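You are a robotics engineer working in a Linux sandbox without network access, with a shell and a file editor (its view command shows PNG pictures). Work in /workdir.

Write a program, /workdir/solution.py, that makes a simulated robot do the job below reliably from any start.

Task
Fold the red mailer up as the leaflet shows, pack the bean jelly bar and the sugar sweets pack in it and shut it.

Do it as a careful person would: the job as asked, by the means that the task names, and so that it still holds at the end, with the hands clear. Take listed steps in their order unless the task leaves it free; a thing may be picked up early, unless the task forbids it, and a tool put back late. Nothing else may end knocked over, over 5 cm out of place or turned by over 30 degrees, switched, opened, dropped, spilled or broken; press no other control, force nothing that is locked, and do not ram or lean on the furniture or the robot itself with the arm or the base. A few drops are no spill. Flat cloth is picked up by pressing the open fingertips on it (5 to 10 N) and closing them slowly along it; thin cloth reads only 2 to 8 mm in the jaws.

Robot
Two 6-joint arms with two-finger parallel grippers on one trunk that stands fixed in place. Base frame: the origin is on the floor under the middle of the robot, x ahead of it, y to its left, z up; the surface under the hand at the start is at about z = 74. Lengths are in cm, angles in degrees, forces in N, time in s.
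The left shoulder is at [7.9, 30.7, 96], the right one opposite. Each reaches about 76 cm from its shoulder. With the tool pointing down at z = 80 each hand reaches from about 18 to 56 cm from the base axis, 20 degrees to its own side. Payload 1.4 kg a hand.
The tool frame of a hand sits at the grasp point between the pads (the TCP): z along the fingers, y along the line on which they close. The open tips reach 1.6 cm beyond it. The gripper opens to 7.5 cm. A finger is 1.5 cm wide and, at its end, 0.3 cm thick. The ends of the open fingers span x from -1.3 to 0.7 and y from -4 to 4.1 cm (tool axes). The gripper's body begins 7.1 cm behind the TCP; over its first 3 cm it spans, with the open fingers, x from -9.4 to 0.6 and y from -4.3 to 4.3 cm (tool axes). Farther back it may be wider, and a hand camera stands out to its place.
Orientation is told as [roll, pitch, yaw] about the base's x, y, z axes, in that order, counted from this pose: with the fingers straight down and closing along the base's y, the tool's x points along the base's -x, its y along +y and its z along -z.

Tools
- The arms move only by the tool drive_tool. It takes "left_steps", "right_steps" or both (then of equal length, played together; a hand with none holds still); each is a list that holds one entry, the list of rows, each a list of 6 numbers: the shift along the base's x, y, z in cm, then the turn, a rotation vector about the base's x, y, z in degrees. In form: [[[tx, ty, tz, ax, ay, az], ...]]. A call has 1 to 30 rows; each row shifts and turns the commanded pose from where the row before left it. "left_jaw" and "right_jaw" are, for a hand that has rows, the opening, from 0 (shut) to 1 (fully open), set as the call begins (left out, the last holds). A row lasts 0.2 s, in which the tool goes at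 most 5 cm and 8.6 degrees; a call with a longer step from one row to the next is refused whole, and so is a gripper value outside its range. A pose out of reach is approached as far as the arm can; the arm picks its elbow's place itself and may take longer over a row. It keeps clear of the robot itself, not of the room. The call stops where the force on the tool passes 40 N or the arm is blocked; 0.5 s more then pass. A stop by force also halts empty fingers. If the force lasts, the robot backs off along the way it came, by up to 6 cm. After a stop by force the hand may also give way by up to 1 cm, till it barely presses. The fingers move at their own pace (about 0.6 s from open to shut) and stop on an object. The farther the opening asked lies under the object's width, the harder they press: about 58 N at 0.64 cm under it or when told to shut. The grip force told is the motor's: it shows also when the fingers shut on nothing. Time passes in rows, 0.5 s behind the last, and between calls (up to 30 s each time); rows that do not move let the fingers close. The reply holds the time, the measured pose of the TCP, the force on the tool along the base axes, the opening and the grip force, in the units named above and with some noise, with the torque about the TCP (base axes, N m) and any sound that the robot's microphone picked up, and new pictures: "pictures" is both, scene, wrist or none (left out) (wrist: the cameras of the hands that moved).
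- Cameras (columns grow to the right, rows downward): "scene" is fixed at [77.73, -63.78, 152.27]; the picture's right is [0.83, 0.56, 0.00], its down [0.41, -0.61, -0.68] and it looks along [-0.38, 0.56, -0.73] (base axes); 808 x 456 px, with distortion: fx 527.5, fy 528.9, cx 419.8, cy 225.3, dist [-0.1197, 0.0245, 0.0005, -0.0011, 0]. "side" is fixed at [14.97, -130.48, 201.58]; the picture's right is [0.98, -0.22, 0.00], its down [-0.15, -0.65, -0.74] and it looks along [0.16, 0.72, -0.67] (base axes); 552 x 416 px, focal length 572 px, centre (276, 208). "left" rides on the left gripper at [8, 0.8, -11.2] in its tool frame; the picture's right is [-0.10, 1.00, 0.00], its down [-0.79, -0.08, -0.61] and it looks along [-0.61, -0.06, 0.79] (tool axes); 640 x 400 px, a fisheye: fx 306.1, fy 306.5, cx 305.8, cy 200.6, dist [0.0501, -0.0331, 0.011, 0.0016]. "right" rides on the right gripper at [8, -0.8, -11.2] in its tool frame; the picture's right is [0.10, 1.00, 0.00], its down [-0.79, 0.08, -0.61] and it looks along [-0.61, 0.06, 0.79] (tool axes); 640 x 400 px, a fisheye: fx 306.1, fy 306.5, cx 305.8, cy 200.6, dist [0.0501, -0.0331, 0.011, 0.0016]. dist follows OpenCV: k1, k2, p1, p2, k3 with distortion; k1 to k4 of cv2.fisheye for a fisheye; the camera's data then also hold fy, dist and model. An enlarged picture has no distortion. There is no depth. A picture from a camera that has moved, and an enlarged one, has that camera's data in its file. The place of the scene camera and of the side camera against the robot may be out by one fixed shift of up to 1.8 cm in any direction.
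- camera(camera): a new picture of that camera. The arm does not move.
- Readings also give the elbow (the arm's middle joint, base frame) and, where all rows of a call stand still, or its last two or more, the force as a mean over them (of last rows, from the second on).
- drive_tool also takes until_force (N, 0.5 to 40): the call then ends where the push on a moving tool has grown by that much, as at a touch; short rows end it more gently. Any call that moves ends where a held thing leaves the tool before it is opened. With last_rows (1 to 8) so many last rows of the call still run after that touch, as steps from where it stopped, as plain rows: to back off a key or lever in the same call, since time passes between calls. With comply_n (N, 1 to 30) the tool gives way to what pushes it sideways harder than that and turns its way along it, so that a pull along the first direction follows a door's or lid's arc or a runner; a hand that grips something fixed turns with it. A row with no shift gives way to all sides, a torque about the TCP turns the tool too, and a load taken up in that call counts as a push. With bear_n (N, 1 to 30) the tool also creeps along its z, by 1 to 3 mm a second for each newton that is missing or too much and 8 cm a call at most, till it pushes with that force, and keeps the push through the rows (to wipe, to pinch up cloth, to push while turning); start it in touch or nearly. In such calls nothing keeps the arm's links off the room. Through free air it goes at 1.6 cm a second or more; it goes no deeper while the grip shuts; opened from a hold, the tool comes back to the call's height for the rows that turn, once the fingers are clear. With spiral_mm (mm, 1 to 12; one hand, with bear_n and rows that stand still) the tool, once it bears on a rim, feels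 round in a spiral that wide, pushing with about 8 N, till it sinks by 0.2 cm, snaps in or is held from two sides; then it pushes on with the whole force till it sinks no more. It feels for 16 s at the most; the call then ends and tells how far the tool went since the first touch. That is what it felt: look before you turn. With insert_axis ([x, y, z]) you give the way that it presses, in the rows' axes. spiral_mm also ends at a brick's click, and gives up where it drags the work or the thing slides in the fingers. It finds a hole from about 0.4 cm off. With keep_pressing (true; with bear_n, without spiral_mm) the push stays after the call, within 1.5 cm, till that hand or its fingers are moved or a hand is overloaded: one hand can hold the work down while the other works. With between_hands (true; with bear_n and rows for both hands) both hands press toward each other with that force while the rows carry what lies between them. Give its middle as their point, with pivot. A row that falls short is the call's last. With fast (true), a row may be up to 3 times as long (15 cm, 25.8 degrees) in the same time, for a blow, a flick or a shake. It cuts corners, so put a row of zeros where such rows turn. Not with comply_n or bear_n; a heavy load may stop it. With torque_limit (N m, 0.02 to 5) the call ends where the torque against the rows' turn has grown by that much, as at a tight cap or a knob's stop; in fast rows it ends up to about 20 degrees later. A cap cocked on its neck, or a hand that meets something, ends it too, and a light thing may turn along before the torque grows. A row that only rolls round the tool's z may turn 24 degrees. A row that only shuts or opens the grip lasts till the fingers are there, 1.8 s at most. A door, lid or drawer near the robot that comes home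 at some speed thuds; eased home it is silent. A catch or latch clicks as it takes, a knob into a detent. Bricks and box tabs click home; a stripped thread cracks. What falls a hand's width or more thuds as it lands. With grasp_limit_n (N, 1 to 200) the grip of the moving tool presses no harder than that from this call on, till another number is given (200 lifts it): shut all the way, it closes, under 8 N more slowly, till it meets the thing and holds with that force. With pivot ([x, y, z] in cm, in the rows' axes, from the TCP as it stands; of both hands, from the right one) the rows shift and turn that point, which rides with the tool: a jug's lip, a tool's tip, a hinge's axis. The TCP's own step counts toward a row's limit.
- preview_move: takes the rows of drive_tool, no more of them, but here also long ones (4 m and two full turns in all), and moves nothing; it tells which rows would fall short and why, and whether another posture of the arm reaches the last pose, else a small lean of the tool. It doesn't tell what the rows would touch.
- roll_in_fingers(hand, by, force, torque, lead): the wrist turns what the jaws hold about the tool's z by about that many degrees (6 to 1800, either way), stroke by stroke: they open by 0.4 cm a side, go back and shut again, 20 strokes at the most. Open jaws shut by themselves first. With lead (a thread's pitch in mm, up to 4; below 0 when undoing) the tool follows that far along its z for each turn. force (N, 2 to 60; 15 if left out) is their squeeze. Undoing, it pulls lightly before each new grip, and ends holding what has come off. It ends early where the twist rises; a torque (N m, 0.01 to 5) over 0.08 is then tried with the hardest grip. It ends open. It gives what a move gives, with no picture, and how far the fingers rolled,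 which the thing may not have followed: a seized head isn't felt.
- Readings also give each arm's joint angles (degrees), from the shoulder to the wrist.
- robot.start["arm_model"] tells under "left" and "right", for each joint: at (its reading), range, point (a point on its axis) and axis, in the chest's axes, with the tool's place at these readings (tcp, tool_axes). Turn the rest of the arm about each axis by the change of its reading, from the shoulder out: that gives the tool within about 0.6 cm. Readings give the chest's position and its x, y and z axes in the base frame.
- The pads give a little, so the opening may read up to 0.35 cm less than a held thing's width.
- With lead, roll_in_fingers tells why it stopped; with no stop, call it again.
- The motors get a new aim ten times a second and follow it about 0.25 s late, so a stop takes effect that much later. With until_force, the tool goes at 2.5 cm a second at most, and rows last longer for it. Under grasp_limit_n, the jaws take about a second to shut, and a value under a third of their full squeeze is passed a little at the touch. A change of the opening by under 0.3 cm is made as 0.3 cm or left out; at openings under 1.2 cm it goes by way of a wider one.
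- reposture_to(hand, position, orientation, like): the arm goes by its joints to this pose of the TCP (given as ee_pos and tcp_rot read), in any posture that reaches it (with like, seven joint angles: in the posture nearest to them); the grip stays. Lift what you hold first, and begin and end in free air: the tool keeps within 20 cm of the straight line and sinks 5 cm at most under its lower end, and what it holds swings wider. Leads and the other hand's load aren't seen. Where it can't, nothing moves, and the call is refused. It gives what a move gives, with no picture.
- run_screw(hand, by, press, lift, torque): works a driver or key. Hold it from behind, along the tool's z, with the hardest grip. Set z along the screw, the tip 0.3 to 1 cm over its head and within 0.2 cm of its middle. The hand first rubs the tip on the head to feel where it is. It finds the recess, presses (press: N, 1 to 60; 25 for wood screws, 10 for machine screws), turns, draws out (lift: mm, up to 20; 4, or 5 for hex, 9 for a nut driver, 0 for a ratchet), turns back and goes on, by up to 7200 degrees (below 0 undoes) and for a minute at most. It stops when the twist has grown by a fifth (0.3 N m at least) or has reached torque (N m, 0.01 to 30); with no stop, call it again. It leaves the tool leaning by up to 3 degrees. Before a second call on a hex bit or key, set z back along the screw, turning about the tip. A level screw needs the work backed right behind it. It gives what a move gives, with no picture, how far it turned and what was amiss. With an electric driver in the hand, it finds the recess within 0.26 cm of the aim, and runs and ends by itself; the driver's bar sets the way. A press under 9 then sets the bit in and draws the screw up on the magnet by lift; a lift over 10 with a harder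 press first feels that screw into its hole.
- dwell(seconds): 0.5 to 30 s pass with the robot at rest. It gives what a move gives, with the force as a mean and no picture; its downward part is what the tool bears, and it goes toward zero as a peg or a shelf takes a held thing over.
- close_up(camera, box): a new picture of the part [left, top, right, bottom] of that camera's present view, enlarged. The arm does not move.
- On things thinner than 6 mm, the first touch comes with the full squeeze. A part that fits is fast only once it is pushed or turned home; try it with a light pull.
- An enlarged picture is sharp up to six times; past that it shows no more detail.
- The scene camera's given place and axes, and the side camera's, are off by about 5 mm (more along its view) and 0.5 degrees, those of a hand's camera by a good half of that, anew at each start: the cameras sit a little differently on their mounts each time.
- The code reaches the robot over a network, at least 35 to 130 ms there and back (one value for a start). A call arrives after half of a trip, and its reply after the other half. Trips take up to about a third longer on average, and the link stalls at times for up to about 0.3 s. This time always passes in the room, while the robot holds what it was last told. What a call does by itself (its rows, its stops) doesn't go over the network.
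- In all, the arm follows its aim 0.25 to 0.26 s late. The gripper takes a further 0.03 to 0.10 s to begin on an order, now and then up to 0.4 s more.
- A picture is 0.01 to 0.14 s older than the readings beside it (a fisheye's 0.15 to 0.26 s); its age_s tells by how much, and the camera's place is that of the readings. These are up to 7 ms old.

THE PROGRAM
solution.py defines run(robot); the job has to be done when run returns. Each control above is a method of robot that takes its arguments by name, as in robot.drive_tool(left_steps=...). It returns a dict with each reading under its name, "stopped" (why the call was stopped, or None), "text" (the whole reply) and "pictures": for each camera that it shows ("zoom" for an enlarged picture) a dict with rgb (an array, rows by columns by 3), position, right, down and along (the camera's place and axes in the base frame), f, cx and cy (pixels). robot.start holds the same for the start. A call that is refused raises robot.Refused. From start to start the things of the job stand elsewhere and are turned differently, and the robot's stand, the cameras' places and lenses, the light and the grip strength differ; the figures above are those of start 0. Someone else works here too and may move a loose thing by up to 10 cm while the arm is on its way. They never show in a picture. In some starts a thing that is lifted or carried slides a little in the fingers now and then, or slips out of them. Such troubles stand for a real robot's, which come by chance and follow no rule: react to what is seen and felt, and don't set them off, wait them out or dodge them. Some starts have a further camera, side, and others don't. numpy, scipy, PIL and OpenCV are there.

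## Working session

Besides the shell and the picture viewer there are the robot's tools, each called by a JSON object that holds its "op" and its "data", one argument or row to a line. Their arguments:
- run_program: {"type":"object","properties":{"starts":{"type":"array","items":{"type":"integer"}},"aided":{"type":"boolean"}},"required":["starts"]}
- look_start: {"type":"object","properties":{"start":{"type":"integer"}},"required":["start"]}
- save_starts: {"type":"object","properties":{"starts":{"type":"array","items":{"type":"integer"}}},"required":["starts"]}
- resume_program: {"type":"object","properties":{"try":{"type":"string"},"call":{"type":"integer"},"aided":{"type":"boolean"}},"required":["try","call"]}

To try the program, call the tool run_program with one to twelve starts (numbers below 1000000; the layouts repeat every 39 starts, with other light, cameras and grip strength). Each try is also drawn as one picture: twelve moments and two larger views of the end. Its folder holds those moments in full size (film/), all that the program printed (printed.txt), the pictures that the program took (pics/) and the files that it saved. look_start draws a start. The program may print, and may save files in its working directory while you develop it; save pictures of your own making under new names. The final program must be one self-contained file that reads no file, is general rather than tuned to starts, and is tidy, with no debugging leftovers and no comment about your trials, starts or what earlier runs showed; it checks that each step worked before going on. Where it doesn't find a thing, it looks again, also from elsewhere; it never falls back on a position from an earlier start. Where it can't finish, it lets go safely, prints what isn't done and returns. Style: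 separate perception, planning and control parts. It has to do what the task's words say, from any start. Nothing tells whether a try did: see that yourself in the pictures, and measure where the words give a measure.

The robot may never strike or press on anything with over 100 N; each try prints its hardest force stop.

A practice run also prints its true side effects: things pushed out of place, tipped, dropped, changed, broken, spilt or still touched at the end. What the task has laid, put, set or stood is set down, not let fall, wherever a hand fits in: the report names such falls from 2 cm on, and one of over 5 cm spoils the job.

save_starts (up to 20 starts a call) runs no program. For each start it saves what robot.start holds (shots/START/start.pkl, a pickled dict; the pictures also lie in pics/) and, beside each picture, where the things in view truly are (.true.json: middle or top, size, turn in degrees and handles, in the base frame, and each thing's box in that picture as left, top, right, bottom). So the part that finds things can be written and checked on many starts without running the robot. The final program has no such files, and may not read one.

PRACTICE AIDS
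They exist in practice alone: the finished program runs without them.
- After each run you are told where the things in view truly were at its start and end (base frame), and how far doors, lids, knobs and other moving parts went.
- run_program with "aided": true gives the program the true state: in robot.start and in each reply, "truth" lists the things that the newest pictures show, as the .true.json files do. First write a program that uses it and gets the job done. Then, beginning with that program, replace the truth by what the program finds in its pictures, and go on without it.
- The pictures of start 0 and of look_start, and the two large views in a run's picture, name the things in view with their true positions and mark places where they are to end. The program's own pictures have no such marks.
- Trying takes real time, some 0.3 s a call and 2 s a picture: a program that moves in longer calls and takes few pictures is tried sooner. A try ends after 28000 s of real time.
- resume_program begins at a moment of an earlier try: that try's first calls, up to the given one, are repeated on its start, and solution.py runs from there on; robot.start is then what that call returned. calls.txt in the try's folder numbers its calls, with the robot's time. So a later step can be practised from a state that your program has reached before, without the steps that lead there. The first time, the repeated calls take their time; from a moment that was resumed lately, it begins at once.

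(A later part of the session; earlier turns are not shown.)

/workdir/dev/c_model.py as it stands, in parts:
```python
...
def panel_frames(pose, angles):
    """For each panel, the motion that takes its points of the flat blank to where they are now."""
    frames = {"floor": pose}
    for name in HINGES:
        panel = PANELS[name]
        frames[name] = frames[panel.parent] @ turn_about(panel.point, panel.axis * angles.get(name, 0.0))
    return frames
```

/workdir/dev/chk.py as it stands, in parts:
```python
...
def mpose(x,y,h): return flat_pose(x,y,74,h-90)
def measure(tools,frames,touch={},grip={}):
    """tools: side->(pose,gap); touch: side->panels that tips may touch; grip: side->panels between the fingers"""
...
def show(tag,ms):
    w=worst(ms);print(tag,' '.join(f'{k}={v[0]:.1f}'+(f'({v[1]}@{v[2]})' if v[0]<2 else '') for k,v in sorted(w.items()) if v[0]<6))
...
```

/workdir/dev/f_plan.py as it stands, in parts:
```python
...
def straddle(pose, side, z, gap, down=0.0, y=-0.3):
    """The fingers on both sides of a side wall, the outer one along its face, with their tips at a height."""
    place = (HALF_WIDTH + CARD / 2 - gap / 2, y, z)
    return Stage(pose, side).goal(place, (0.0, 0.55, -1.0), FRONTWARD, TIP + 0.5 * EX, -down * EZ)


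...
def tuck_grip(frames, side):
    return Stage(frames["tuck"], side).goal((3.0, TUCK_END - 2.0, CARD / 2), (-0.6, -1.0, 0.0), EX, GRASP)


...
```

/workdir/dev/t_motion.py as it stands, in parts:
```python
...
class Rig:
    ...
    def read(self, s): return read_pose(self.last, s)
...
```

```bash
cd /workdir; cat dev/t_dev.py dev/x_steps.py dev/x22.py dev/x21.py dev/x20.py dev/chk.py dev/mont.py
```

```text
# dev-only helpers
import pickle, os
LOG = open('log.txt', 'a')
def log(*a):
    def f(x):
        if isinstance(x, np.ndarray): return np.round(x, 2).tolist()
        if isinstance(x, (float, np.floating)): return round(float(x), 2)
        if isinstance(x, dict): return ' '.join(f'{k}={f(v)}' for k, v in x.items())
        if isinstance(x, (list, tuple)): return [f(v) for v in x]
        return x
    print(*[f(x) for x in a], file=LOG, flush=True)
TRUE_NAMES = {'inner wall': 'inner', 'front ear': 'front_ear', 'back ear': 'back_ear', 'wall top': 'rim', 'outer wall': 'outer', 'front wall': 'front', 'back wall': 'back', 'lid': 'lid', 'lid wing': 'wing', 'tuck flap': 'tuck'}
def short(n):
    w = n.split()[2:]; tag = {'left': 'L', 'right': 'R'}.get(w[0], '')
    return TRUE_NAMES[' '.join(w[1:] if tag else w)] + tag
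class Spy:
    """wraps the robot: counts calls, notes truth and stops"""
    def __init__(self, robot):
        self.r = robot; self.start = robot.start; self.Refused = robot.Refused; self.n = 0; self.T = {}; self.fresh = {}; self.note(robot.start); self.last = robot.start; self.meta = []
    def note(self, r):
        for t in r.get('truth', []) or []:
            if r.get('pictures') or t['name'] not in self.T: self.T[t['name']] = t; self.fresh[t['name']] = self.n
    def __getattr__(self, name):
        def call(**kw):
            r = getattr(self.r, name)(**kw); self.n += 1; self.note(r)
            if 'left_ee_pos' in r: self.last = r
            for line in r.get('text', '').split('\n'):
                if line.strip() and not line.startswith(('t:', 'left_', 'right_', 'chest', 'truth', 'stops so far')) and name not in ('camera', 'close_up', 'preview_move') and 'joints allow' not in line: log(f'  [{self.n}]', line[:220])
            for k, p in (r.get('pictures') or {}).items():
                self.meta.append(dict(n=self.n, key=k, camera=kw.get('camera', k), data={a: b for a, b in p.items() if a != 'rgb'}, reply={a: b for a, b in self.last.items() if a not in ('pictures', 'text', 'truth')}, truth=dict(self.T), fresh=dict(self.fresh)))
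                pickle.dump(self.meta, open('meta.pkl', 'wb'))
            return r
        return call
def true_angles(T):
    return {short(n): t['now'] for n, t in T.items() if 'now' in t and n.startswith('red mailer')}
PIVOT_Y = {'back_ear': 9.86, 'front_ear': -9.86, 'wing': 19.35}
def true_pose(T, fresh=None, angles=None):
    F = panel_frames(np.eye(4), angles or true_angles(T)); A, B = [], []; newest = max(fresh.values()) if fresh else 0
    for n, t in T.items():
        if 'now' in t and (not fresh or fresh[n] == newest) and short(n)[:5] in ('front', 'back', 'outer'):
            p = PANELS[short(n)]; c = p.point + EY * PIVOT_Y.get(p.name[:-1], 0)
            for d in (-5, 5): A.append(apply(F[p.name], c + d * p.axis)); B.append(vec(*t['pivot']) + d * vec(*t['axis']))
    if len(A) < 4: m = T['red mailer']; return flat_pose(*m['centre'][:2], 74.0, m['yaw'])
    A, B = np.array(A), np.array(B); R = Rotation.align_vectors(B - B.mean(0), A - A.mean(0))[0].as_matrix()
    P = frame(R, B.mean(0) - R @ A.mean(0))
    return flat_pose(P[0, 3], P[1, 3], 74.0, heading(R[:, 0])) if R[2, 2] > cosd(1.5) else P
def describe(P): return [P[0, 3], P[1, 3], P[2, 3], heading(P[:3, 0]) + 90, np.degrees(np.arccos(min(1, P[2, 2])))]

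def facing(yaw=0, lean=0, lean_dir=0):
    return rotvec(-lean * vec(-sind(lean_dir), cosd(lean_dir), 0)) @ rotvec(EZ * yaw) @ TOOL_DOWN

class Dev:
    def __init__(self, robot, saved=None):
        self.robot = Spy(robot); self.est = Estimate(); self.hands = Hands(self.robot, self.est)
        if saved:
            S = pickle.load(open(saved, 'rb')); self.est.__dict__.update(S['est']); self.hands.__dict__.update(S['hands'])
            self.robot.T, self.robot.fresh, self.robot.n = S['T'], S['fresh'], S['n']; self.fixed = {c: Picture(p) for c, p in S['pics'].items()}; self.pics = S['pics']
            return
        self.est.pose = true_pose(self.robot.T); self.est.loosen(.05, .5)
        self.pics = {c: p for c, p in robot.start['pictures'].items() if c in ('scene', 'side')}
        self.fixed = {c: Picture(p) for c, p in self.pics.items()}
        self.est.fit([View(c, robot.start['pictures'][c], robot.start) for c in self.fixed])
    def save(self, tag):
        self.hands.wait(SIDES, 1)
        pickle.dump(dict(est=self.est.__dict__, hands={k: v for k, v in self.hands.__dict__.items() if k not in ('robot', 'estimate', 'reply')}, T=self.robot.T, fresh=self.robot.fresh, n=self.robot.n, pics=self.pics), open(tag + '.pkl', 'wb'))
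        log('SAVED', tag, 'call', self.robot.n)
    def view(self, c):
        return View(c, self.robot.camera(camera=c)['pictures'][c], self.hands.reply)
    def zoom(self, local, size, cam='scene'):
        pic = self.fixed[cam]; centre = apply(self.est.pose, local)
        u = pic.project(centre); w = size * pic.focal[0] / np.linalg.norm(pic.pose[:3, 3] - centre); h = w * pic.height / pic.width
        b = [max(0, u[0] - w / 2), max(0, u[1] - h / 2), min(pic.width, u[0] + w / 2), min(pic.height, u[1] + h / 2)]
        return View(cam, self.robot.close_up(camera=cam, box=[int(v) for v in b])['pictures']['zoom'], self.hands.reply)
    def rep(self, tag, cam=None, local=(0, 2, 7), size=62):
        self.zoom(local, size, cam or self.cam)
        if getattr(self.robot.r, 'fake', 0) is True: return
        R = self.robot; first = R.n
        for more in ('side', 'left', 'right', None):
            new = {n: t for n, t in R.T.items() if R.fresh[n] >= first}
            stale = [k for k in self.watch if k not in true_angles(new)]
            if not stale or not more: break
            if more in self.fixed or more in SIDES: R.camera(camera=more)
        self.est.angles.update(true_angles(new))
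        if sum(short(n)[:5] in ('front', 'back', 'outer') for n, t in new.items() if 'now' in t) > 1 or 'red mailer' in new: self.est.pose = true_pose(new, None, self.est.angles)
        if stale: tag += f' (unseen {stale})'
        log(f'[{R.n}] {tag}:', np.round(describe(self.est.pose), 1), {k: v for k, v in self.est.angles.items() if abs(v - getattr(self, 'told', {}).get(k, 0)) > 1.4})
        self.told = {k: v if abs(v - getattr(self, 'told', {}).get(k, 0)) > 1.4 else getattr(self, 'told', {}).get(k, 0) for k, v in self.est.angles.items()}
    cam = 'scene'; watch = ('front', 'back')
    def where(self, side, point=TIP, M=None):
        M = self.est.pose if M is None else M
        return apply(inverse(M), apply(self.hands.pose(side), point)), self.hands.pushing(side, point) @ M[:3, :3]
    def park(self, *sides):
        for s in sides: self.hands.travel(s, parked(s))
    def calibrate(self):
        self.park(*SIDES)
        for s in SIDES:
            m = MIRROR[s]
            for p, yaw, lean, ld in (((28, 14, 90), -30, 0, 0), ((35, 8, 87), -100, 20, -90), ((42, 10, 88), -75, 35, -10), ((38, 2, 86), 20, 30, -60), ((30, 5, 85), 30, 10, 60), ((30, 20, 86), -40, 25, -120)):
                G = frame(facing(yaw * m, lean, ld * m), vec(p[0], p[1] * m, p[2]))
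                self.hands.move({s: Goal(G)}, step=4, by_joints=True, hold=2)
                self.est.fit([self.view(s)])
            self.park(s)
    def approach(self, side, goal, gap, way=None):
        """come in from above and outside, and stop just short of a goal"""
        way = way or [goal.shifted([0, 0, 9]), goal.shifted([0, 0, .7])]
        self.hands.travel(side, way[0], gap)
        self.hands.move({side: way[1:]}, step=2, hold=1); self.hands.settle(side)
    def press(self, side, goal, force=22):
        self.approach(side, goal, 0.0, [goal.drawn_back(4).shifted(.7 * EZ), goal.shifted(.7 * EZ)])
        self.hands.move({side: [goal, goal.giving(-force * EZ)]}, step=.8, hold=1)
    def leave(self, side, *shifts):
        g = Goal(self.hands.aim(side)); route = [g, g.shifted(.7 * EZ)]
        for s in shifts or (-4 * g.pose[:3, 2],): route.append(route[-1].shifted(s))
        self.hands.move({side: route}, step=2); self.park(side)
    def drag(self, target):
        h = self.hands
        for _ in range(4):
            P = self.est.pose; turn = wrap(heading(target[:3, 0]) - heading(P[:3, 0])); shift = target[:3, 3] - P[:3, 3]
            if abs(turn) < 5 and np.linalg.norm(shift) < 1.5: return
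            turn = np.clip(turn + np.clip(2 * turn, -7, 7), -60, 60)
            def spots(u): return {s: P[:3, 3] + u * shift + 11.3 * MIRROR[s] * (rotvec(EZ * turn * (u - .5)) @ EY) + CARD * EZ for s in SIDES}
            def goals(u, down, pull):
                return {s: Stage(flat_pose(*spots(u)[s], -90), s).goal(NOTHING, (-.3, .1, -1), (.8, -.6, 0)).giving(pull * unit(spots(u + .01)[s] - spots(u)[s]) - down * EZ) for s in SIDES}
            G = goals(0, 0, 0)
            h.move({s: G[s].shifted([0, 0, 8]) for s in SIDES}, step=4, by_joints=True, jaws=dict.fromkeys(SIDES, 0.0))
            h.move({s: G[s].shifted([0, 0, .7]) for s in SIDES}, step=2, hold=1); h.settle(*SIDES)
            legs = [G, goals(0, 5, 0)] + [goals(u, 5, 2.4) for u in np.linspace(0, 1, 7)]
            h.move({s: [g[s] for g in legs] for s in SIDES}, step=1.2, hold=2)
            if 0: log('  lag', [(apply(h.aim(s), TIP) - apply(h.pose(s), TIP)) for s in SIDES], [h.pushing(s) for s in SIDES])
            h.move({s: [Goal(h.pose(s), -5 * EZ), Goal(h.pose(s)), Goal(h.pose(s)).shifted([0, 0, 8])] for s in SIDES}, step=2)
            self.est.pose = flat_pose(*(P[:3, 3] + shift), heading(P[:3, 0]) + turn); self.rep('dragged')
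    def fold(self, push, s, top, wait=3, steps=(), spare=3):
        h, est = self.hands, self.est; M = est.pose; name = seen_from(s, {push.hinge: 0}).popitem()[0]; A = dict(est.angles); rest = A[name]
        G = push.goal(M, s, A, rest - 15); self.watch = (name,)
        self.approach(s, G, 0.0, [G.drawn_back(6), G])
        a0 = rest; e = 0
        for t in (*steps, top):
            route = [push.goal(M, s, A, a, .02 + .8 * strain(a, rest)) for a in np.linspace(a0, t, 2 + int((t - a0) / 18))]
            e = h.push(s, route + route[-1:], spare, e)
            if e is None: log('STOP'); e = 0
            est.angles[name] = a0 = t; self.rep(f'{name} at {t}'); log('    ', self.where(s, BALL, M), e)
        end = max(set_after(top), rest + 8)
        h.move({s: [push.goal(M, s, A, a, .6 * strain(a, end)) for a in np.linspace(top, end - 20, 7)[1:]]}, step=1.5, hold=1); est.angles[name] = end
        h.move({s: Goal(h.aim(s)).drawn_back(6)}, step=2); self.rep(f'{name} free')
Z = dict(local=(0, 0, 5), size=45)
def back_fold(d, cx=35):
    h, est = d.hands, d.est; s = 'right'
    d.drag(flat_pose(cx, -11, 74, -55)); d.park(*SIDES)
    M = est.pose
    d.press('left', hold_on_back_wall(M, 'left')); d.rep('held'); M = est.pose
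    flap = floor_flap(M, s)
    def predict(a): est.pose = lid_down_pose(M, a); est.angles['back'] = a
    for squeeze in (6.5, 8):
        route = flap.friction_lift(squeeze)
        d.approach(s, route[0], 7.5)
        h.move({s: route[:3]}, step=.5, hold=1)
        h.move({s: route[3:]}, step=.6, hold=1)
        h.move({s: [flap.goal(26, 8, 0, 4, 0), flap.goal(16, 8, 0, short=2)]}, step=1, hold=1); predict(7); d.rep('free')
        if est.angles['back'] > 3: break
        h.move({s: route[0].shifted([0, 0, 8])}, step=1)
    else: return False
    route = flap.scoop(est.angles['back'], 120)
    h.move({s: route[0]}, step=1.5); h.move({s: route[1:]}, step=1.0, hold=2)
    def steep(a, share, load=1.):
        n = vec(0, sind(a), cosd(a)); radial = vec(0, -cosd(a), sind(a)); F = 2.5 * load * (n - share * radial)
        return flap.goal(a, 42, 1.8, F[1], F[2])
    h.move({s: steep(120, 1)}, hold=2); predict(120); d.rep('120')
    g = Goal(h.aim('left')); h.move({'left': [g, g.shifted([0, 0, .6])]}, step=1, hold=1)
    d.leave('left', M[:3, :3] @ vec(-5, 5, 2))
    h.move({s: [steep(a, np.tan(np.radians(165 - a))) for a in (128, 136, 144, 150)]}, step=1.2, hold=4); predict(140); d.rep('deep')
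    for _ in range(3): d.robot.dwell(seconds=30)
    d.rep('deep')
    h.move({s: [steep(a, min(1, np.tan(np.radians(165 - a))), strain(a, 92)) for a in np.arange(140, 75, -10)]}, step=1.5, hold=1); predict(90)
    d.leave(s, M[:3, :3] @ vec(0, -2, 5)); d.rep('free'); d.save('up'); return True
def front_fold(d):
    h, est = d.hands, d.est; s = 'right'
    a0 = describe(est.pose)[4]; M = lid_down_pose(est.pose, -a0); M = flat_pose(M[0, 3], M[1, 3], 74, heading(M[:3, 0])); log('floor', a0, describe(M))
    G = front_grip(est.frames(), s)
    d.approach(s, G, 4.5, [G.drawn_back(5), G]); h.grip(s, 0, 58)
    N = flat_pose(36, 0, 74, -145); K = flat_pose(39, 0, 74, -90); M = frame(None, vec(-2, 0, 0)) @ M
    route = [front_swing(frame(None, .4 * EZ) @ M, s, a, 0, False) for a in (80, 66, 52)] + [front_swing(M, s, 52 * (1 - u), 80 * u + 10) for u in (.1, .25, .5, .75, 1)]
    route += [front_swing(blend(M, N, u), s, 0, 90) for u in (.25, .5, .75, 1)]
    h.move({s: route}, step=1.3, hold=1); est.pose = N; est.angles['front'] = 90; est.angles['back'] = 61
    h.move({s: [front_swing(N, s, -1, a) for a in (105, 120, 132, 143)]}, step=1.2, hold=3); est.angles['front'] = 138; d.rep('deep')
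    for _ in range(4): d.robot.dwell(seconds=30)
    d.rep('deep')
    route = [front_swing(N, s, 0, a).giving(-3.3 * strain(a, 85) * EZ) for a in (125, 110, 95, 90)] + [front_swing(blend(N, K, u), s, 0, 90).giving(-.5 * EZ) for u in (.25, .5, .75, 1)] + [front_swing(K, s, 0, 88, False)]
    h.move({s: route}, step=1.5, hold=2); est.pose = K; est.angles['front'] = 85
    h.grip(s, 3); h.move({s: Goal(h.aim(s)).drawn_back(5)}, step=2); d.park(s); d.rep('walls'); d.save('walls')
def ears(d, s):
    for wall in ('front', 'back'):
        d.watch = (wall, wall + '_ear' + TAG[s]); d.rep('before')
        if wall == 'back' and d.est.angles['back'] < 68: nudge(d, s)
        d.fold(EAR_PUSH[wall], s, 148)
def edge_angle(est, s, hinge):
    edge = apply(panel_frames(np.eye(4), seen_from(s, est.angles))['innerR'], (INNER_END, 0, 0)); return heading([edge[0] - hinge, edge[2]])
def crease_roll(d, s):
    h, est = d.hands, d.est; T = TAG[s]; d.watch = ('outer' + T, 'rim' + T, 'inner' + T); M = est.pose
    flap = side_flap(M, s)
    for squeeze in (8, 9):
        route = flap.friction_lift(squeeze)
        d.approach(s, route[0], 7.5)
        h.move({s: route[:3]}, step=.5, hold=1)
        h.move({s: route[3:]}, step=.6, hold=1); d.rep('lifted'); log('    ', d.where(s, route[-1].point, M))
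        h.move({s: [flap.goal(26, 8, 0, 4, 0), flap.goal(16, 8, 0, short=2)]}, step=1, hold=1); est.angles['rim' + T] = 22; d.rep('free')
        rest = edge_angle(est, s, RIM_X)
        if rest > 12: break
        h.move({s: route[0].shifted([0, 0, 8])}, step=1)
    else: return False
    route = turn_over(M, s, rest); flap = inner_flap(M, s)
    h.move({s: route[0]}, step=1.5)
    for part in (route[1:6], route[6:9], route[9:13], route[13:]):
        h.move({s: part}, step=1.0, hold=2); d.rep('turn')
    h.move({s: [flap.pushed(a, 45, 2.6, 6 * strain(a, 95), 0) for a in (160, 140, 120, 100, 85)] + [flap.goal(85, 45, 2.6).drawn_back(3)]}, step=1.5); d.rep('free')
    return True
def lift_roll(d, s):
    h, est = d.hands, d.est; T = TAG[s]; M = est.pose; flap = outer_flap(M, s)
    route = flap.friction_lift(6.5, 48, 25)
    h.move({s: [route[0].shifted(4 * EZ).drawn_back(1), route[0].shifted(.7 * EZ)]}, step=2, hold=1); h.settle(s)
    h.move({s: route[:3]}, step=.5, hold=1); h.move({s: route[3:]}, step=.6, hold=1); d.rep('lifted'); log('    ', d.where(s, route[-1].point, M))
    h.move({s: [flap.goal(34, 25, 0, 3, 0), flap.goal(22, 25, 0, short=2)]}, step=1, hold=1); d.rep('free')
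def nudge(d, s, wall='back'):
    h, est = d.hands, d.est; M = est.pose; A = dict(est.angles); a0 = A[wall]; d.watch = (wall,); P = NUDGE[wall]; top = {'back': 86, 'front': 91}[wall]
    G = P.goal(M, s, A, a0 - {'back': 5, 'front': 12}[wall]); d.approach(s, G, 0.0, [G.drawn_back(5), G])
    h.move({s: [P.goal(M, s, A, a, u) for a, u in zip(np.linspace(a0, top, 4), (.2, .5, .7, .8))]}, step=1.2, hold=1); est.angles[wall] = top; d.rep('nudged')
    G = P.goal(M, s, A, 70); h.move({s: [G, G.drawn_back(5)]}, step=1.5); est.angles[wall] = 82; d.rep('free')
def clamp(d, s, delta=None):
    h, est = d.hands, d.est; M = est.pose; T = TAG[s]; d.watch = ('front', 'back', 'front_ear' + T, 'back_ear' + T)
    G = hold_at_ears(M, s, .7); d.approach(s, G, 3.5, [G.drawn_back(8), G.shifted(.6 * EZ)]); d.rep('over ears', **Z)
    G = hold_at_ears(M, s, .2); h.move({s: [G.shifted(.5 * EZ), G.giving(-3 * EZ)]}, step=.5, hold=1); z0 = d.where(s, G.point, M)[0][2]; log('touch', d.where(s, G.point, M))
    delta = delta or 6.15 * np.radians(min(87.5 - est.angles['back'], 91 - est.angles['front']))
    h.move({s: G.shifted((delta + z0 - CARD) * EZ)}, step=.5, hold=1); h.settle(s); log('up', delta, d.where(s, G.point, M))
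    h.grip(s, 0, 40); d.rep('gripped', **Z); log('  ', h.gap(s), d.where(s, G.point, M))
    h.move({s: [G, G.giving(-20 * EZ)]}, step=.5, hold=2); d.rep('clamped', **Z); log('  ', h.gap(s), d.where(s, G.point, M))
def side_up(d, s):
    h, est = d.hands, d.est; T = TAG[s]; d.watch = ('outer' + T, 'rim' + T, 'inner' + T); M = est.pose
    flap = side_flap(M, s); route = flap.friction_lift(7, 22, 13); P = route[-1].point
    d.approach(s, route[0], flap.gap)
    h.move({s: route[0]}, step=.5, hold=1); h.move({s: route[1:3]}, step=.5, hold=1); log('catch', d.where(s, P, M))
    h.move({s: route[3:]}, step=.6, hold=1); d.rep('lifted'); log('    ', d.where(s, P, M))
    def tip(x, z, lean, f=NOTHING): return Stage(M, s).goal((x, -1, z), (-sind(lean), 0, -cosd(lean)), FRONTWARD, TIP - EY * flap.gap / 2, f)
    h.move({s: [tip(22, 5.2, 18, (-5.5, 0, -2.5)), tip(20.8, 5.8, 24, (-4.5, 0, -3))]}, step=.6, hold=1); d.rep('curled'); log('    ', d.where(s, P, M))
    h.move({s: [tip(23, 4.5, 30), tip(25.3, 2.5, 35)]}, step=1, hold=1); P = under_side(M, s, 0, 0).point
    h.move({s: [under_side(M, s, *p) for p in ((25.3, 1.5), (23.5, .7))]}, jaws={s: OPENING}, step=1.5, hold=1); h.settle(s); d.rep('free'); log('    ', d.where(s, P, M))
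    if est.angles['rim' + T] < 8: return False
    h.move({s: under_side(M, s, 19.2, .7, (-2, 0, 0))}, step=.8, hold=1); d.rep('under'); log('    ', d.where(s, P, M))
    h.move({s: [raise_side(M, s, a, 1) for a in (10, 25, 40, 55, 72)]}, step=.8, hold=2); d.rep('scooped'); log('    ', d.where(s, P, M))
    h.move({s: [raise_side(M, s, a, u) for a, u in ((60, .5), (45, .2), (22, 0))] + [raise_side(M, s, 22, 0).drawn_back(9)]}, step=1.5); d.rep('free')
    return est.angles['outer' + T] > 15
def sayer(d, s):
    T = TAG[s]; h = d.hands; d.watch = ('outer' + T, 'rim' + T, 'inner' + T)
    def say(tag, G):
        M = d.est.pose; d.rep(tag, **Z); log('    ', h.gap(s), d.where(s, G.point, M), apply(inverse(M), apply(G.pose, G.point)), h.clicks, [d.est.angles[k] for k in d.watch])
    return say
def roll(d, s):
    h, est = d.hands, d.est; T = TAG[s]; M = est.pose; a0 = est.angles['outer' + T]; say = sayer(d, s)
    r0, i0 = est.angles['rim' + T], est.angles['inner' + T]
    G = roll_over(M, s, a0 - 7, r0, i0, 4.3, 45, gap=7.5)[0]; d.approach(s, G, 7.5, [G.drawn_back(4), G])
    route = [roll_over(M, s, a, r0 + b, i0 + b / 3, 4.3, l, (-f, 0, 0), 7.5)[0] for a, b, l, f in ((a0, 0, 45, .5), (60, 4, 45, 1), (75, 6, 45, 1.2), (85, 8, 40, 1.2))]
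    h.move({s: route}, step=.8, hold=1); say('raised', route[-1])
    if est.angles['outer' + T] < 25: raise SystemExit
    route = [roll_over(M, s, 86, r0 + 8, i0 + 3, 2.6, 30, (-1.3, 0, -1.5), 7.5)[0], roll_over(M, s, 90, 45, 11, 2.6, 15, (-1.5, 0, -4), 7.5)[0], roll_over(M, s, 90, 68, 13, 2.6, 5, (-1, 0, -4.5), 7.5)[0]]
    h.move({s: route}, step=.8, hold=1); say('level', route[-1])
    G = roll_over(M, s, 90, 85, 15, 2.6, 0, (-.5, 0, -5), 5.5)[0]; h.move({s: G}, jaws={s: 5.5}, step=.6, hold=1); say('down', G)
    G = roll_over(M, s, 90, 90, 25, 2.6, 0, (-.5, 0, -5), 3.6)[0]; h.move({s: G}, jaws={s: 3.6}, step=.5, hold=1); say('backed', G)
    for z, f in ((3.5, 4), (1.5, 2), (.55, 0)):
        G = straddle(M, s, z, 3.3, f); h.move({s: G}, jaws={s: 3.3}, step=.6, hold=1); say(f'deep {z}', G)
    G = straddle(M, s, .55, 2.0); h.move({s: G}, jaws={s: 0}, step=.3, hold=2, grasp_limit_n=35); say('squeeze', G)
    G = straddle(M, s, .55, .9); h.move({s: G}, step=.5, hold=1); say('centred', G)
def seat(d, s):
    h, est = d.hands, d.est; M = est.pose; say = sayer(d, s)
    c = h.clicks
    for f in (16, 20):
        h.grip(s, 1.8); G = straddle(M, s, 3.5, .9); h.move({s: G}, step=1, hold=1); h.grip(s, 0, f)
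        G = straddle(M, s, 2.5, .9, 27); h.move({s: G}, step=.5, hold=2); say(f'seat {f}', G)
        h.move({s: Goal(h.pose(s))})
        if h.clicks > c: return True
def rim_press(d, s):
    h, est = d.hands, d.est; M = est.pose; say = sayer(d, s)
    h.grip(s, 2.2); h.move({s: [straddle(M, s, 3, .9), straddle(M, s, 7.8, .9)]}, step=1.5); G = straddle(M, s, 7.4, 1.5); h.move({s: G}, jaws={s: 0}, hold=4); h.settle(s)
    for f in (14,):
        G = straddle(M, s, 6.55, 1.5, f); h.move({s: G}, step=.5, hold=2); say(f'press {f}', G)
    G = straddle(M, s, 8, .9); h.move({s: [straddle(M, s, 6.55, 1.5), G]}, step=1); say('off', G)
def hold_wall(d, s):
    h, M = d.hands, d.est.pose; G = straddle(M, s, 8, .9)
    h.move({s: G}, jaws={s: 3}, hold=2); h.move({s: straddle(M, s, 2.5, .9)}, step=1.5, hold=1); h.grip(s, 0, 58); G = straddle(M, s, 2.5, .9, 20); h.move({s: G}, step=.6, hold=1); sayer(d, s)('holding', G)
def pack(d, name, s, y, tilt):
    h, est = d.hands, d.est; M = est.pose; t = d.robot.T[name]; w = t['size'][1]
    yaw = heading(M[:3, 0]); yaw = yaw + (t['yaw'] - yaw + 90) % 180 - 90
    I = flat_pose(*t['centre'][:2], 74, yaw); lean = max((0, .15, .3, .45, .6), key=lambda l: min(est.joints_for(s, item_grip(I, s, l).shifted(5 * EZ).pose)[1], 12) - l); G = item_grip(I, s, lean); log('lean', lean)
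    d.approach(s, G, 7.5, [G.shifted(4 * EZ), G]); h.wait([s], 6, {s: 0}, grasp_limit_n=5); log(name, 'gap', h.gap(s), h.reply[s + '_gripper_force'])
    h.move({s: G.shifted(4 * EZ)}, step=2)
    P = M @ frame(None, (0, y, CARD)) @ turn_about(vec(0, -w / 2, 0), EX * tilt); G = item_grip(P, s, lean)
    above = G.shifted(M[:3, :3] @ vec(0, -2.5 if tilt > 10 else -.5, 8))
    h.move({s: Room(est, s, w, h.balls(OTHER[s]), ()).way(h.aim(s), above)}, step=3, by_joints=True)
    h.move({s: G.shifted(.6 * EZ)}, step=1.2, hold=1); h.settle(s); d.rep('over'); h.move({s: G.giving(-1 * EZ)}, step=.5, hold=1); log('   ', h.gap(s), d.where(s))
    h.wait([s], 3, {s: w + .7}, grasp_limit_n=200); h.move({s: above}, step=1.2); d.park(s); d.rep('packed')
    t = d.robot.T[name]; log('   ', apply(inverse(est.pose), t['centre']), t['yaw'], t['tilt'])
def hold_tuck(d, s, down=16):
    h, est = d.hands, d.est; G = tuck_grip(est.frames(), s)
    d.approach(s, G, 4.5, [G.drawn_back(5), G]); h.grip(s, 0, 58); log('tuck gap', h.gap(s))
    h.move({s: G.giving(-down * EZ)}, step=.6, hold=1)
def let_go(d, s):
    h = d.hands; h.move({s: Goal(h.aim(s))}); h.grip(s, 3.5); h.move({s: Goal(h.aim(s)).drawn_back(5)}, step=2); d.park(s)
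def wing(d, s, top=170, wait=2):
    h, est = d.hands, d.est; M = est.pose; name = 'wing' + TAG[s]; A = dict(est.angles); rest = A[name]; push = WING_PUSH
    G = push.goal(M, s, A, rest - 15); d.watch = (name, 'lid', 'tuck')
    d.approach(s, G, 0.0, [G.drawn_back(3.5), G]); a0 = rest; e = 0
    for t in (45, 95, 140, top):
        route = [push.goal(M, s, A, a, .02 + .8 * strain(a, rest)) for a in np.linspace(a0, t, 2 + int((t - a0) / 18))]
        e = h.push(s, route + route[-1:], 3, e)
        if e is None: log('STOP'); e = 0
        est.angles[name] = a0 = t; d.rep(f'{name} at {t}'); log('    ', d.where(s, BALL, M), e)
    for _ in range(wait): d.robot.dwell(seconds=30)
    d.rep('held'); end = 90
    h.move({s: [push.goal(M, s, A, a, .6 * strain(a, end)) for a in np.linspace(top, end - 20, 7)[1:]]}, step=1.5, hold=1); est.angles[name] = end
    h.move({s: Goal(h.aim(s)).drawn_back(6)}, step=2); d.park(s); d.rep(f'{name} free')
def tuck_bend(d, s, top=84):
    h, est = d.hands, d.est; M = est.pose; A = dict(est.angles); d.watch = ('lid', 'tuck')
    h.move({s: [tuck_swing(M, s, A, a, strain(a, 0)) for a in np.linspace(0, top, 7)]}, step=1.2, hold=2); d.rep('tuck bent')
    h.move({s: [tuck_swing(M, s, A, a, strain(a, 45)) for a in (70, 58, 45)]}, step=1.2, hold=1); est.angles['tuck'] = 45
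    let_go(d, s); d.rep('tuck free')
def shut_goal(M, s, A, lid, tuck, rest, lid_load):
    B = {**A, 'lid': lid}; G = TUCK_PUSH.goal(M, s, B, tuck); F = panel_frames(M, {**B, 'tuck': tuck})['tuck']
    reach = TUCK_PUSH.spot[1] - TUCK_Y; N = YIELD['tuck'] * strain(tuck, rest) / reach
    f = (lid_load * YIELD['lid'] - N * (reach + 12.94 * cosd(tuck))) / (12.94 * sind(tuck))
    return G.giving(N * F[:3, 2] + f * F[:3, 1])
def pre_close(d, s):
    h, est = d.hands, d.est; M = est.pose; A = dict(est.angles); l0, t0 = A['lid'], A['tuck']; d.watch = ('lid', 'tuck', 'wingL', 'wingR')
    G = shut_goal(M, s, A, l0, t0 - 14, t0, 0); d.approach(s, G, 0.0, [G.drawn_back(4), G])
    for l, t, u in ((l0 + 3, t0 + 8, .3), (25, t0 + 18, .9), (45, t0 + 18, 1), (62, t0 + 15, 1), (80, t0 + 12, 1)):
        G = shut_goal(M, s, A, l, t, t0, u); h.move({s: G}, step=1, hold=1); est.angles.update(lid=l, tuck=t); d.rep(f'lid {l}'); log('    ', d.where(s, BALL, M), G.force @ M[:3, :3])
    h.move({s: [shut_goal(M, s, A, l, t0 + t, t0, u) for l, t, u in ((65, 8, .6), (50, 2, .1), (40, -14, 0))]}, step=1.2); h.move({s: Goal(h.aim(s)).drawn_back(5)}, step=2); d.park(s); d.rep('lid free')
def run(robot):
    d = Dev(robot, '/workdir/runs/064_start0/wingR.pkl'); h = d.hands; d.watch = ('lid', 'tuck')
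    hold_tuck(d, 'right', 12); d.rep('hold'); wing(d, 'left', 166, 0); d.save('wingL'); tuck_bend(d, 'right'); d.save('tucked'); pre_close(d, 'right'); d.save('ajar')
def run(robot):
    d = Dev(robot, '/workdir/runs/063_start0/packed.pkl'); h = d.hands; d.watch = ('front', 'back')
    d.view('scene'); pack(d, 'sugar sweets pack', 'right', -1.6, 4); d.save('packed')
    d.watch = ('lid', 'tuck'); d.rep('lid')
    hold_tuck(d, 'left'); d.rep('hold'); wing(d, 'right'); let_go(d, 'left'); d.rep('one'); d.save('wingR')
def run(robot):
    d = Dev(robot, '/workdir/runs/061_start0/closedL.pkl'); h = d.hands; d.cam = 'side'; d.watch = ('front', 'back')
    d.leave('right', 12 * EZ); d.rep('left alone')
    if not seat(d, 'left'): return
    rim_press(d, 'left'); d.leave('left', 4 * EZ); d.watch = ('front', 'back', 'lid', 'wingL', 'wingR', 'tuck'); d.rep('tray'); d.rep('tray', 'scene'); d.save('tray')
exec(open('/workdir/dev/lib.py').read())
for _f in ['f_plan','g_hands']: exec(compile(open(f'/workdir/dev/{_f}.py').read(),_f,'exec'))
from scipy.optimize import minimize
NF=len(FINGER_BALLS)
def mpose(x,y,h): return flat_pose(x,y,74,h-90)
def measure(tools,frames,touch={},grip={}):
    """tools: side->(pose,gap); touch: side->panels that tips may touch; grip: side->panels between the fingers"""
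    out={};B={}
    for s,(T,g) in tools.items():
        b=B[s]=robot_balls(s,T,g);k=s[0]
        out[k+'slack']=(backward(s,T)[1]/8,'')
        out[k+'trunk']=(trunk_gap(b)-1.5,'')
        tips=np.zeros(len(b),bool);tips[[0,1,2,NF,NF+1,NF+2]]=True
        fing=np.zeros(len(b),bool);fing[:2*NF]=True
        depth=np.ones(len(b));depth[:2*NF]=np.tile(np.clip((1.6-FINGER_BALLS[:,2])/8,.3,1),2)
        out[k+'table']=(np.min(((b[:,2]-b[:,3]-74)/depth)[~tips]),'')
        best=(99,'')
        for n in PANELS:
            use=~fing if n in grip.get(s,()) else ~tips if n in touch.get(s,()) else np.ones(len(b),bool)
            local=apply(inverse(frames[n]),b[use,:3])
            d=(np.hypot(np.maximum(beyond_panel(n,local),0),local[:,2]-CARD/2)-b[use,3]-CARD/2)/depth[use]
            if d.min()<best[0]: best=(d.min(),f'{n}:{np.flatnonzero(use)[d.argmin()]}')
        out[k+'card']=best
    if len(B)==2: out['hands']=(ball_gap(B['left'],B['right'])/2,'')
    return out
def worst(ms):
    return {k:min(((m[k][0],m[k][1],i) for i,m in enumerate(ms) if k in m)) for k in {k for m in ms for k in m}}
def show(tag,ms):
    w=worst(ms);print(tag,' '.join(f'{k}={v[0]:.1f}'+(f'({v[1]}@{v[2]})' if v[0]<2 else '') for k,v in sorted(w.items()) if v[0]<6))
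def score(ms):
    v=np.array([x[0] for m in ms for x in m.values()]);return -np.log(np.sum(np.exp(-2.5*np.minimum(v,8))))/2.5
def opt(f,x0,scale,n=300):
    x0=np.array(x0,float);scale=np.array(scale,float)
    r=minimize(lambda u:-score(f(x0+u*scale))+.01*u@u,np.zeros(len(x0)),method='Nelder-Mead',options=dict(maxfev=n,initial_simplex=np.vstack([np.zeros(len(x0)),np.eye(len(x0))])))
    x=x0+r.x*scale;print('opt',x,round(-r.fun,2));return x
def rolled(along,roll): return vec(sind(roll),-cosd(roll),0)
import sys,glob
from PIL import Image,ImageDraw
# mont.py run pattern cols width [from to]
R=sys.argv[1]
if R=='last': R=sorted(glob.glob('/workdir/runs/*'))[-1]
fs=sorted(glob.glob(f'{R}/{sys.argv[2]}'));c=int(sys.argv[3]);w=int(sys.argv[4])
if len(sys.argv)>5: fs=fs[int(sys.argv[5]):int(sys.argv[6])]
ims=[Image.open(f).convert('RGB') for f in fs];h=max(int(i.height*w/i.width) for i in ims)
M=Image.new('RGB',(c*w,h*((len(ims)+c-1)//c)))
for k,(f,i) in enumerate(zip(fs,ims)):
    i=i.resize((w,int(i.height*w/i.width)),Image.LANCZOS);d=ImageDraw.Draw(i);n=f.split('/')[-1][:-4];d.rectangle((0,0,7*len(n)+4,13),fill='black');d.text((2,1),n,fill='yellow');M.paste(i,((k%c)*w,(k//c)*h))
M.save('/workdir/tmp/a.png')
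```

```bash
cd /workdir; ls runs/065_start0 runs/065_start0/pics | head -60; tail -30 runs/065_start0/log.txt; cat tmp/p17.py; cat tmp/dry.py | head -50
```

```text
runs/065_start0:
ajar.pkl
calls.txt
film
film.png
log.txt
meta.pkl
pics
printed.txt
solution.py
tucked.pkl
wingL.pkl

runs/065_start0/pics:
581_zoom.json
581_zoom.png
591_zoom.json
591_zoom.png
597_zoom.json
597_zoom.png
603_zoom.json
603_zoom.png
608_zoom.json
608_zoom.png
609_zoom.json
609_zoom.png
613_zoom.json
613_zoom.png
616_zoom.json
616_zoom.png
623_zoom.json
623_zoom.png
630_zoom.json
630_zoom.png
632_zoom.json
632_zoom.png
634_zoom.json
634_zoom.png
636_zoom.json
636_zoom.png
638_zoom.json
638_zoom.png
642_zoom.json
642_zoom.png
tuck gap 0.19
[516] hold: [41.2, -1.6, 74.0, -3.2, 0.0] front=89.4 back=89.2 lid=7.6 front_earR=89.6 back_earR=89.6 outerR=89.6 rimR=91.5 innerR=87.9 wingR=103.4 front_earL=89.6 back_earL=89.6 outerL=89.6 rimL=88.1 innerL=91.2
[526] wingL at 45: [41.2, -1.6, 74.0, -2.9, 0.0] lid=9.8 tuck=-5.8 wingL=40.4
     [[-12.67, 3.87, 12.94], [3.08, -2.09, -1.41]] 1.57
[532] wingL at 95: [41.2, -1.6, 74.0, -2.9, 0.0] wingL=102.4
     [[-9.64, 2.17, 12.67], [2.26, 1.09, -0.2]] -1.08
[538] wingL at 140: [41.2, -1.6, 74.0, -2.9, 0.0] tuck=-4.3 wingL=140.5
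     [[-7.33, 3.18, 12.24], [0.87, 0.68, 1.55]] -1.36
[543] wingL at 166: [41.2, -1.6, 74.2, -2.9, 1.7] tuck=-2.2 wingL=166.4
     [[-6.29, 4.61, 12.14], [-4.22, -7.65, 7.72]] -0.74
[544] held: [41.2, -1.6, 74.2, -2.9, 1.7] 
[548] wingL free: [41.2, -1.6, 74.0, -2.9, 0.0] wingL=90.7
SAVED wingL call 549
  [550] stopped in row 24 (right hand): the arm was blocked; the commanded pose is now the measured one
[551] tuck bent: [44.1, -2.0, 74.0, -2.2, 0.0] lid=15.6 tuck=67.1
  [552] stopped in row 15 (right hand): the arm was blocked; the commanded pose is now the measured one
[557] tuck free: [43.3, -1.9, 74.0, -3.4, 0.0] lid=10.1 tuck=35.0
SAVED tucked call 558
[564] lid 13.1: [43.3, -1.9, 74.0, -3.4, 0.0] back=91.2 lid=19.8
     [[1.32, 1.08, 20.38], [0.77, -0.74, 1.13]] [-0.0, 0.61, -3.49]
[566] lid 25: [43.3, -1.9, 74.0, -3.4, 0.0] lid=38.7
     [[1.81, -2.38, 17.65], [1.41, -2.55, 4.89]] [0.0, 1.64, -6.26]
[568] lid 45: [43.3, -1.9, 74.0, -3.4, 0.0] lid=54.8
     [[1.76, -5.24, 14.69], [1.23, -2.75, 5.38]] [-0.0, 3.3, -5.38]
[570] lid 62: [43.3, -1.9, 74.0, -3.4, 0.0] lid=69.3
     [[1.58, -7.17, 11.31], [0.89, -2.15, 4.93]] [0.0, 3.45, -3.81]
[572] lid 80: [43.3, -1.9, 74.0, -3.4, 0.0] lid=86.0
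     [[1.33, -8.36, 6.72], [1.88, -2.77, 8.61]] [-0.0, 3.0, -2.58]
[576] lid free: [43.3, -1.9, 74.0, -3.4, 0.0] lid=47.0
SAVED ajar call 577
exec(open('/workdir/dev/chk.py').read())
A=dict(front=89.2,back=90,wingR=90,wingL=90,**{k+t:90 for k in ('front_ear','back_ear','outer','rim','inner') for t in 'LR'})
def stop(M,x): return Stage(M,'left').goal((x[3],HALF_DEPTH+x[4],0),(x[0],x[1],-1),rolled(0,x[2]))
def f(x,Ms):
    out=[]
    for M in Ms:
        G=stop(M,x)
        for lid,t in ((47,35),(60,70),(64,106),(72,100)):
            B={**A,'lid':lid,'tuck':t}; F=panel_frames(M,B); P=Push('tuck',(-x[3]+.5,TUCK_Y+4.4),38,TUCK_PUSH.keys)
            out.append(measure({'left':(G.pose,0),'right':(P.goal(M,'right',B,t).pose,0)},F,grip={'left':('back','floor')},touch={'right':('tuck','front')}))
    return out
for Ms in ([mpose(43.3,-2,-3)],[mpose(39,0,0)],[mpose(38,0,25)]):
  M=Ms[0]
  for x in ([-1,-.1,90,6.5,.7],[-1,-.2,90,6,.6],[-1,-.3,90,4,.5],[-.8,-.4,90,3,.5]):
    G=stop(M,x); b=robot_balls('left',G.pose,0); L=apply(inverse(M),b[:,:3]); k=(L[:,2]-b[:,3]*.5<6.5)&(L[:,0]>-10.8); i=np.argmin(np.where(k,L[:,1]-b[:,3],99))
    print(x,np.round(L[i],1),round(L[i,1]-b[i,3]-6.78,2),end=' '); show('',f(x,Ms))
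# dry run of solution.py against a fake robot that follows its commands (catches crashes, shows the clearances)
import sys,os,pickle,glob,json,gc
os.chdir('/workdir/tmp'); open('log.txt','w').close()
exec(compile(open('/workdir/solution.py').read(),'solution','exec'))
class Fake:
    fake=True
    class Refused(Exception): pass
    def __init__(s,n):
        s.start=pickle.load(open(f'/workdir/shots/{n}/start.pkl','rb'));T={};s.n=0;s.est=None
        for f in glob.glob(f'/workdir/shots/{n}/pics/*.true.json'):
            for t in json.load(open(f))['things']: T[t['name']]=t
        s.start['truth']=list(T.values());s.P={x:read_pose(s.start,x) for x in SIDES};s.g={x:7.5 for x in SIDES};s.rows=0
    def reply(s,**k):
        r=dict(stopped=None,text='',t=0,**k);s.n+=1
        for x in SIDES:
            r[x+'_ee_pos']=s.P[x][:3,3];r[x+'_tcp_rot']=Rotation.from_matrix(s.P[x][:3,:3]@TOOL_DOWN.T).as_euler('xyz',degrees=True)
            r[x+'_joint angles']=np.insert(backward(x,s.P[x])[0],2,0);r[x+'_finger_gap']=s.g[x]
        return r
    def drive_tool(s,**k):
        H=sys._getframe(2).f_locals['self'];est=H.estimate;bad={}
        if s.n==0: s.P={x:s.P[x] for x in SIDES}
        n=max(len(k.get(x+'_steps',[[]])[0]) for x in SIDES);s.rows+=n
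        for x in SIDES:
            if x+'_jaw' in k: s.g[x]=7.5*k[x+'_jaw']
        F=est.frames();free=not any(np.any(H.lead[x]) for x in SIDES if x+'_steps' in k)
        for i in range(n):
            B={}
            for x in SIDES:
                if x+'_steps' in k:
                    row=k[x+'_steps'][0][i]
                    assert np.linalg.norm(row[:3])<5 and np.linalg.norm(row[3:])<8.6,row
                    s.P[x]=frame(rotvec(row[3:])@s.P[x][:3,:3],s.P[x][:3,3]+row[:3])
                B[x]=robot_balls(x,est.tool(x,backward(x,s.P[x])[0]) if x+'_steps' in k else H.aim(x),s.g[x])
                if x+'_steps' in k:
                    m={'slack':backward(x,s.P[x])[1]/4,'trunk':trunk_gap(B[x])}
                    if free: m['card']=card_gap(B[x][FINGERS.stop:],F,PANELS)
                    for a,v in m.items(): bad[x[0]+a]=min(v,bad.get(x[0]+a,9))
            bad['hands']=min(bad.get('hands',9),ball_gap(B['left'],B['right'])/2)
        bad={a:round(v,1) for a,v in bad.items() if v<1.2}
        if bad:
            f=sys._getframe(3);w=[]
            while f and f.f_code.co_name!='<module>': w.append(f'{f.f_code.co_name}:{f.f_lineno}');f=f.f_back
            print(s.n,bad,w[:4])
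        for x in SIDES:
            if x+'_steps' in k and not np.any(H.lead[x]): pass
        r=s.reply()
        for x in SIDES:
            T=forward(x,H.rest[x])[0];r[x+'_ee_pos']=T[:3,3];r[x+'_tcp_rot']=Rotation.from_matrix(T[:3,:3]@TOOL_DOWN.T).as_euler('xyz',degrees=True)
        return r
    def dwell(s,**k): return s.reply()
```

```bash
cd /workdir; python3 dev/mont.py runs/065_start0 'pics/*zoom.png' 4 400; ls -la tmp/a.png
```

```text
-rw-r--r-- 1 agent agent 1885343 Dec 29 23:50 tmp/a.png
```

View /workdir/tmp/a.png

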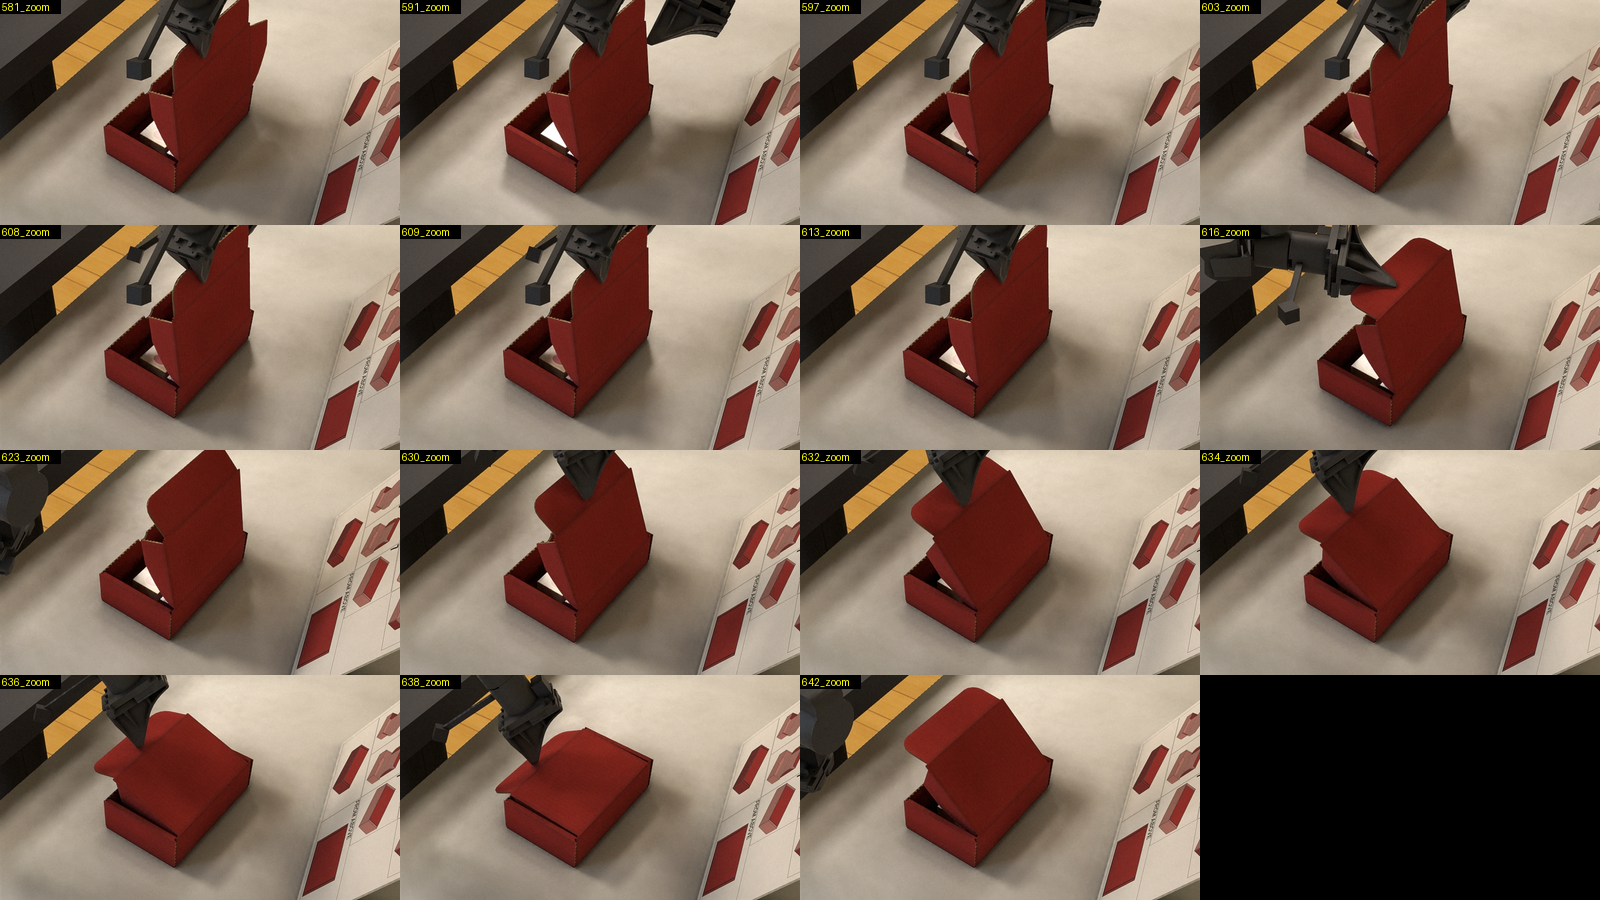

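```bash
cd /workdir; cat > tmp/p18.py <<'E'
exec(open('/workdir/dev/chk.py').read())
A=dict(front=89.2,back=90,wingR=95,wingL=95,**{k+t:90 for k in ('front_ear','back_ear','outer','rim','inner') for t in 'LR'})
for M in (mpose(41.2,-1.6,-3),mpose(39,0,0),mpose(37,0,0),mpose(39,0,8),mpose(39,0,-8)):
  for y in (-.3,-2):
    ms=[]
    for lid,t in ((5,0),(0,30),(-5,60),(-12,85),(-20,108)):
        F=panel_frames(M,{**A,'lid':lid,'tuck':t})
        ms.append(measure({'left':(straddle(M,'left',2.5,.9,y=y).pose,.9),'right':(tuck_grip(F,'right').pose,.2)},F,grip={'left':('outerL','innerL','rimL','front_earL','back_earL'),'right':('tuck',)}))
    show(str(np.round(M[:2,3]))+str(y),ms)
E
python3 tmp/p18.py
```

```text
[41. -2.]-0.3 hands=1.5(@3) lcard=-1.2(wingL:24@1) rcard=3.5 rslack=0.6(@4)
[41. -2.]-2 hands=1.1(@3) lcard=-1.1(wingL:25@2) rcard=3.5 rslack=0.6(@4)
[39.  0.]-0.3 hands=1.3(@3) lcard=-1.2(wingL:24@1) ltrunk=5.2 rcard=3.5 rslack=0.5(@4)
[39.  0.]-2 hands=1.0(@3) lcard=-1.1(wingL:25@2) ltrunk=3.5 rcard=3.5 rslack=0.5(@4)
[37.  0.]-0.3 hands=1.2(@3) lcard=-1.2(wingL:24@1) lslack=5.9 ltrunk=3.2 rcard=3.5 rslack=0.2(@4) rtrunk=5.2
[37.  0.]-2 hands=0.9(@3) lcard=-1.1(wingL:25@2) lslack=5.5 ltrunk=1.5(@0) rcard=3.5 rslack=0.2(@4) rtrunk=5.2
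[39.  0.]-0.3 hands=0.8(@3) lcard=-1.2(wingL:24@1) ltrunk=3.8 rcard=3.5 rslack=0.5(@4)
[39.  0.]-2 hands=0.5(@3) lcard=-1.1(wingL:25@2) lslack=6.0 ltrunk=2.2 rcard=3.5 rslack=0.5(@4)
[39.  0.]-0.3 hands=1.8(@3) lcard=-1.2(wingL:24@1) rcard=3.5 rslack=0.6(@4)
[39.  0.]-2 hands=1.4(@3) lcard=-1.1(wingL:25@2) ltrunk=5.1 rcard=3.5 rslack=0.6(@4)
```

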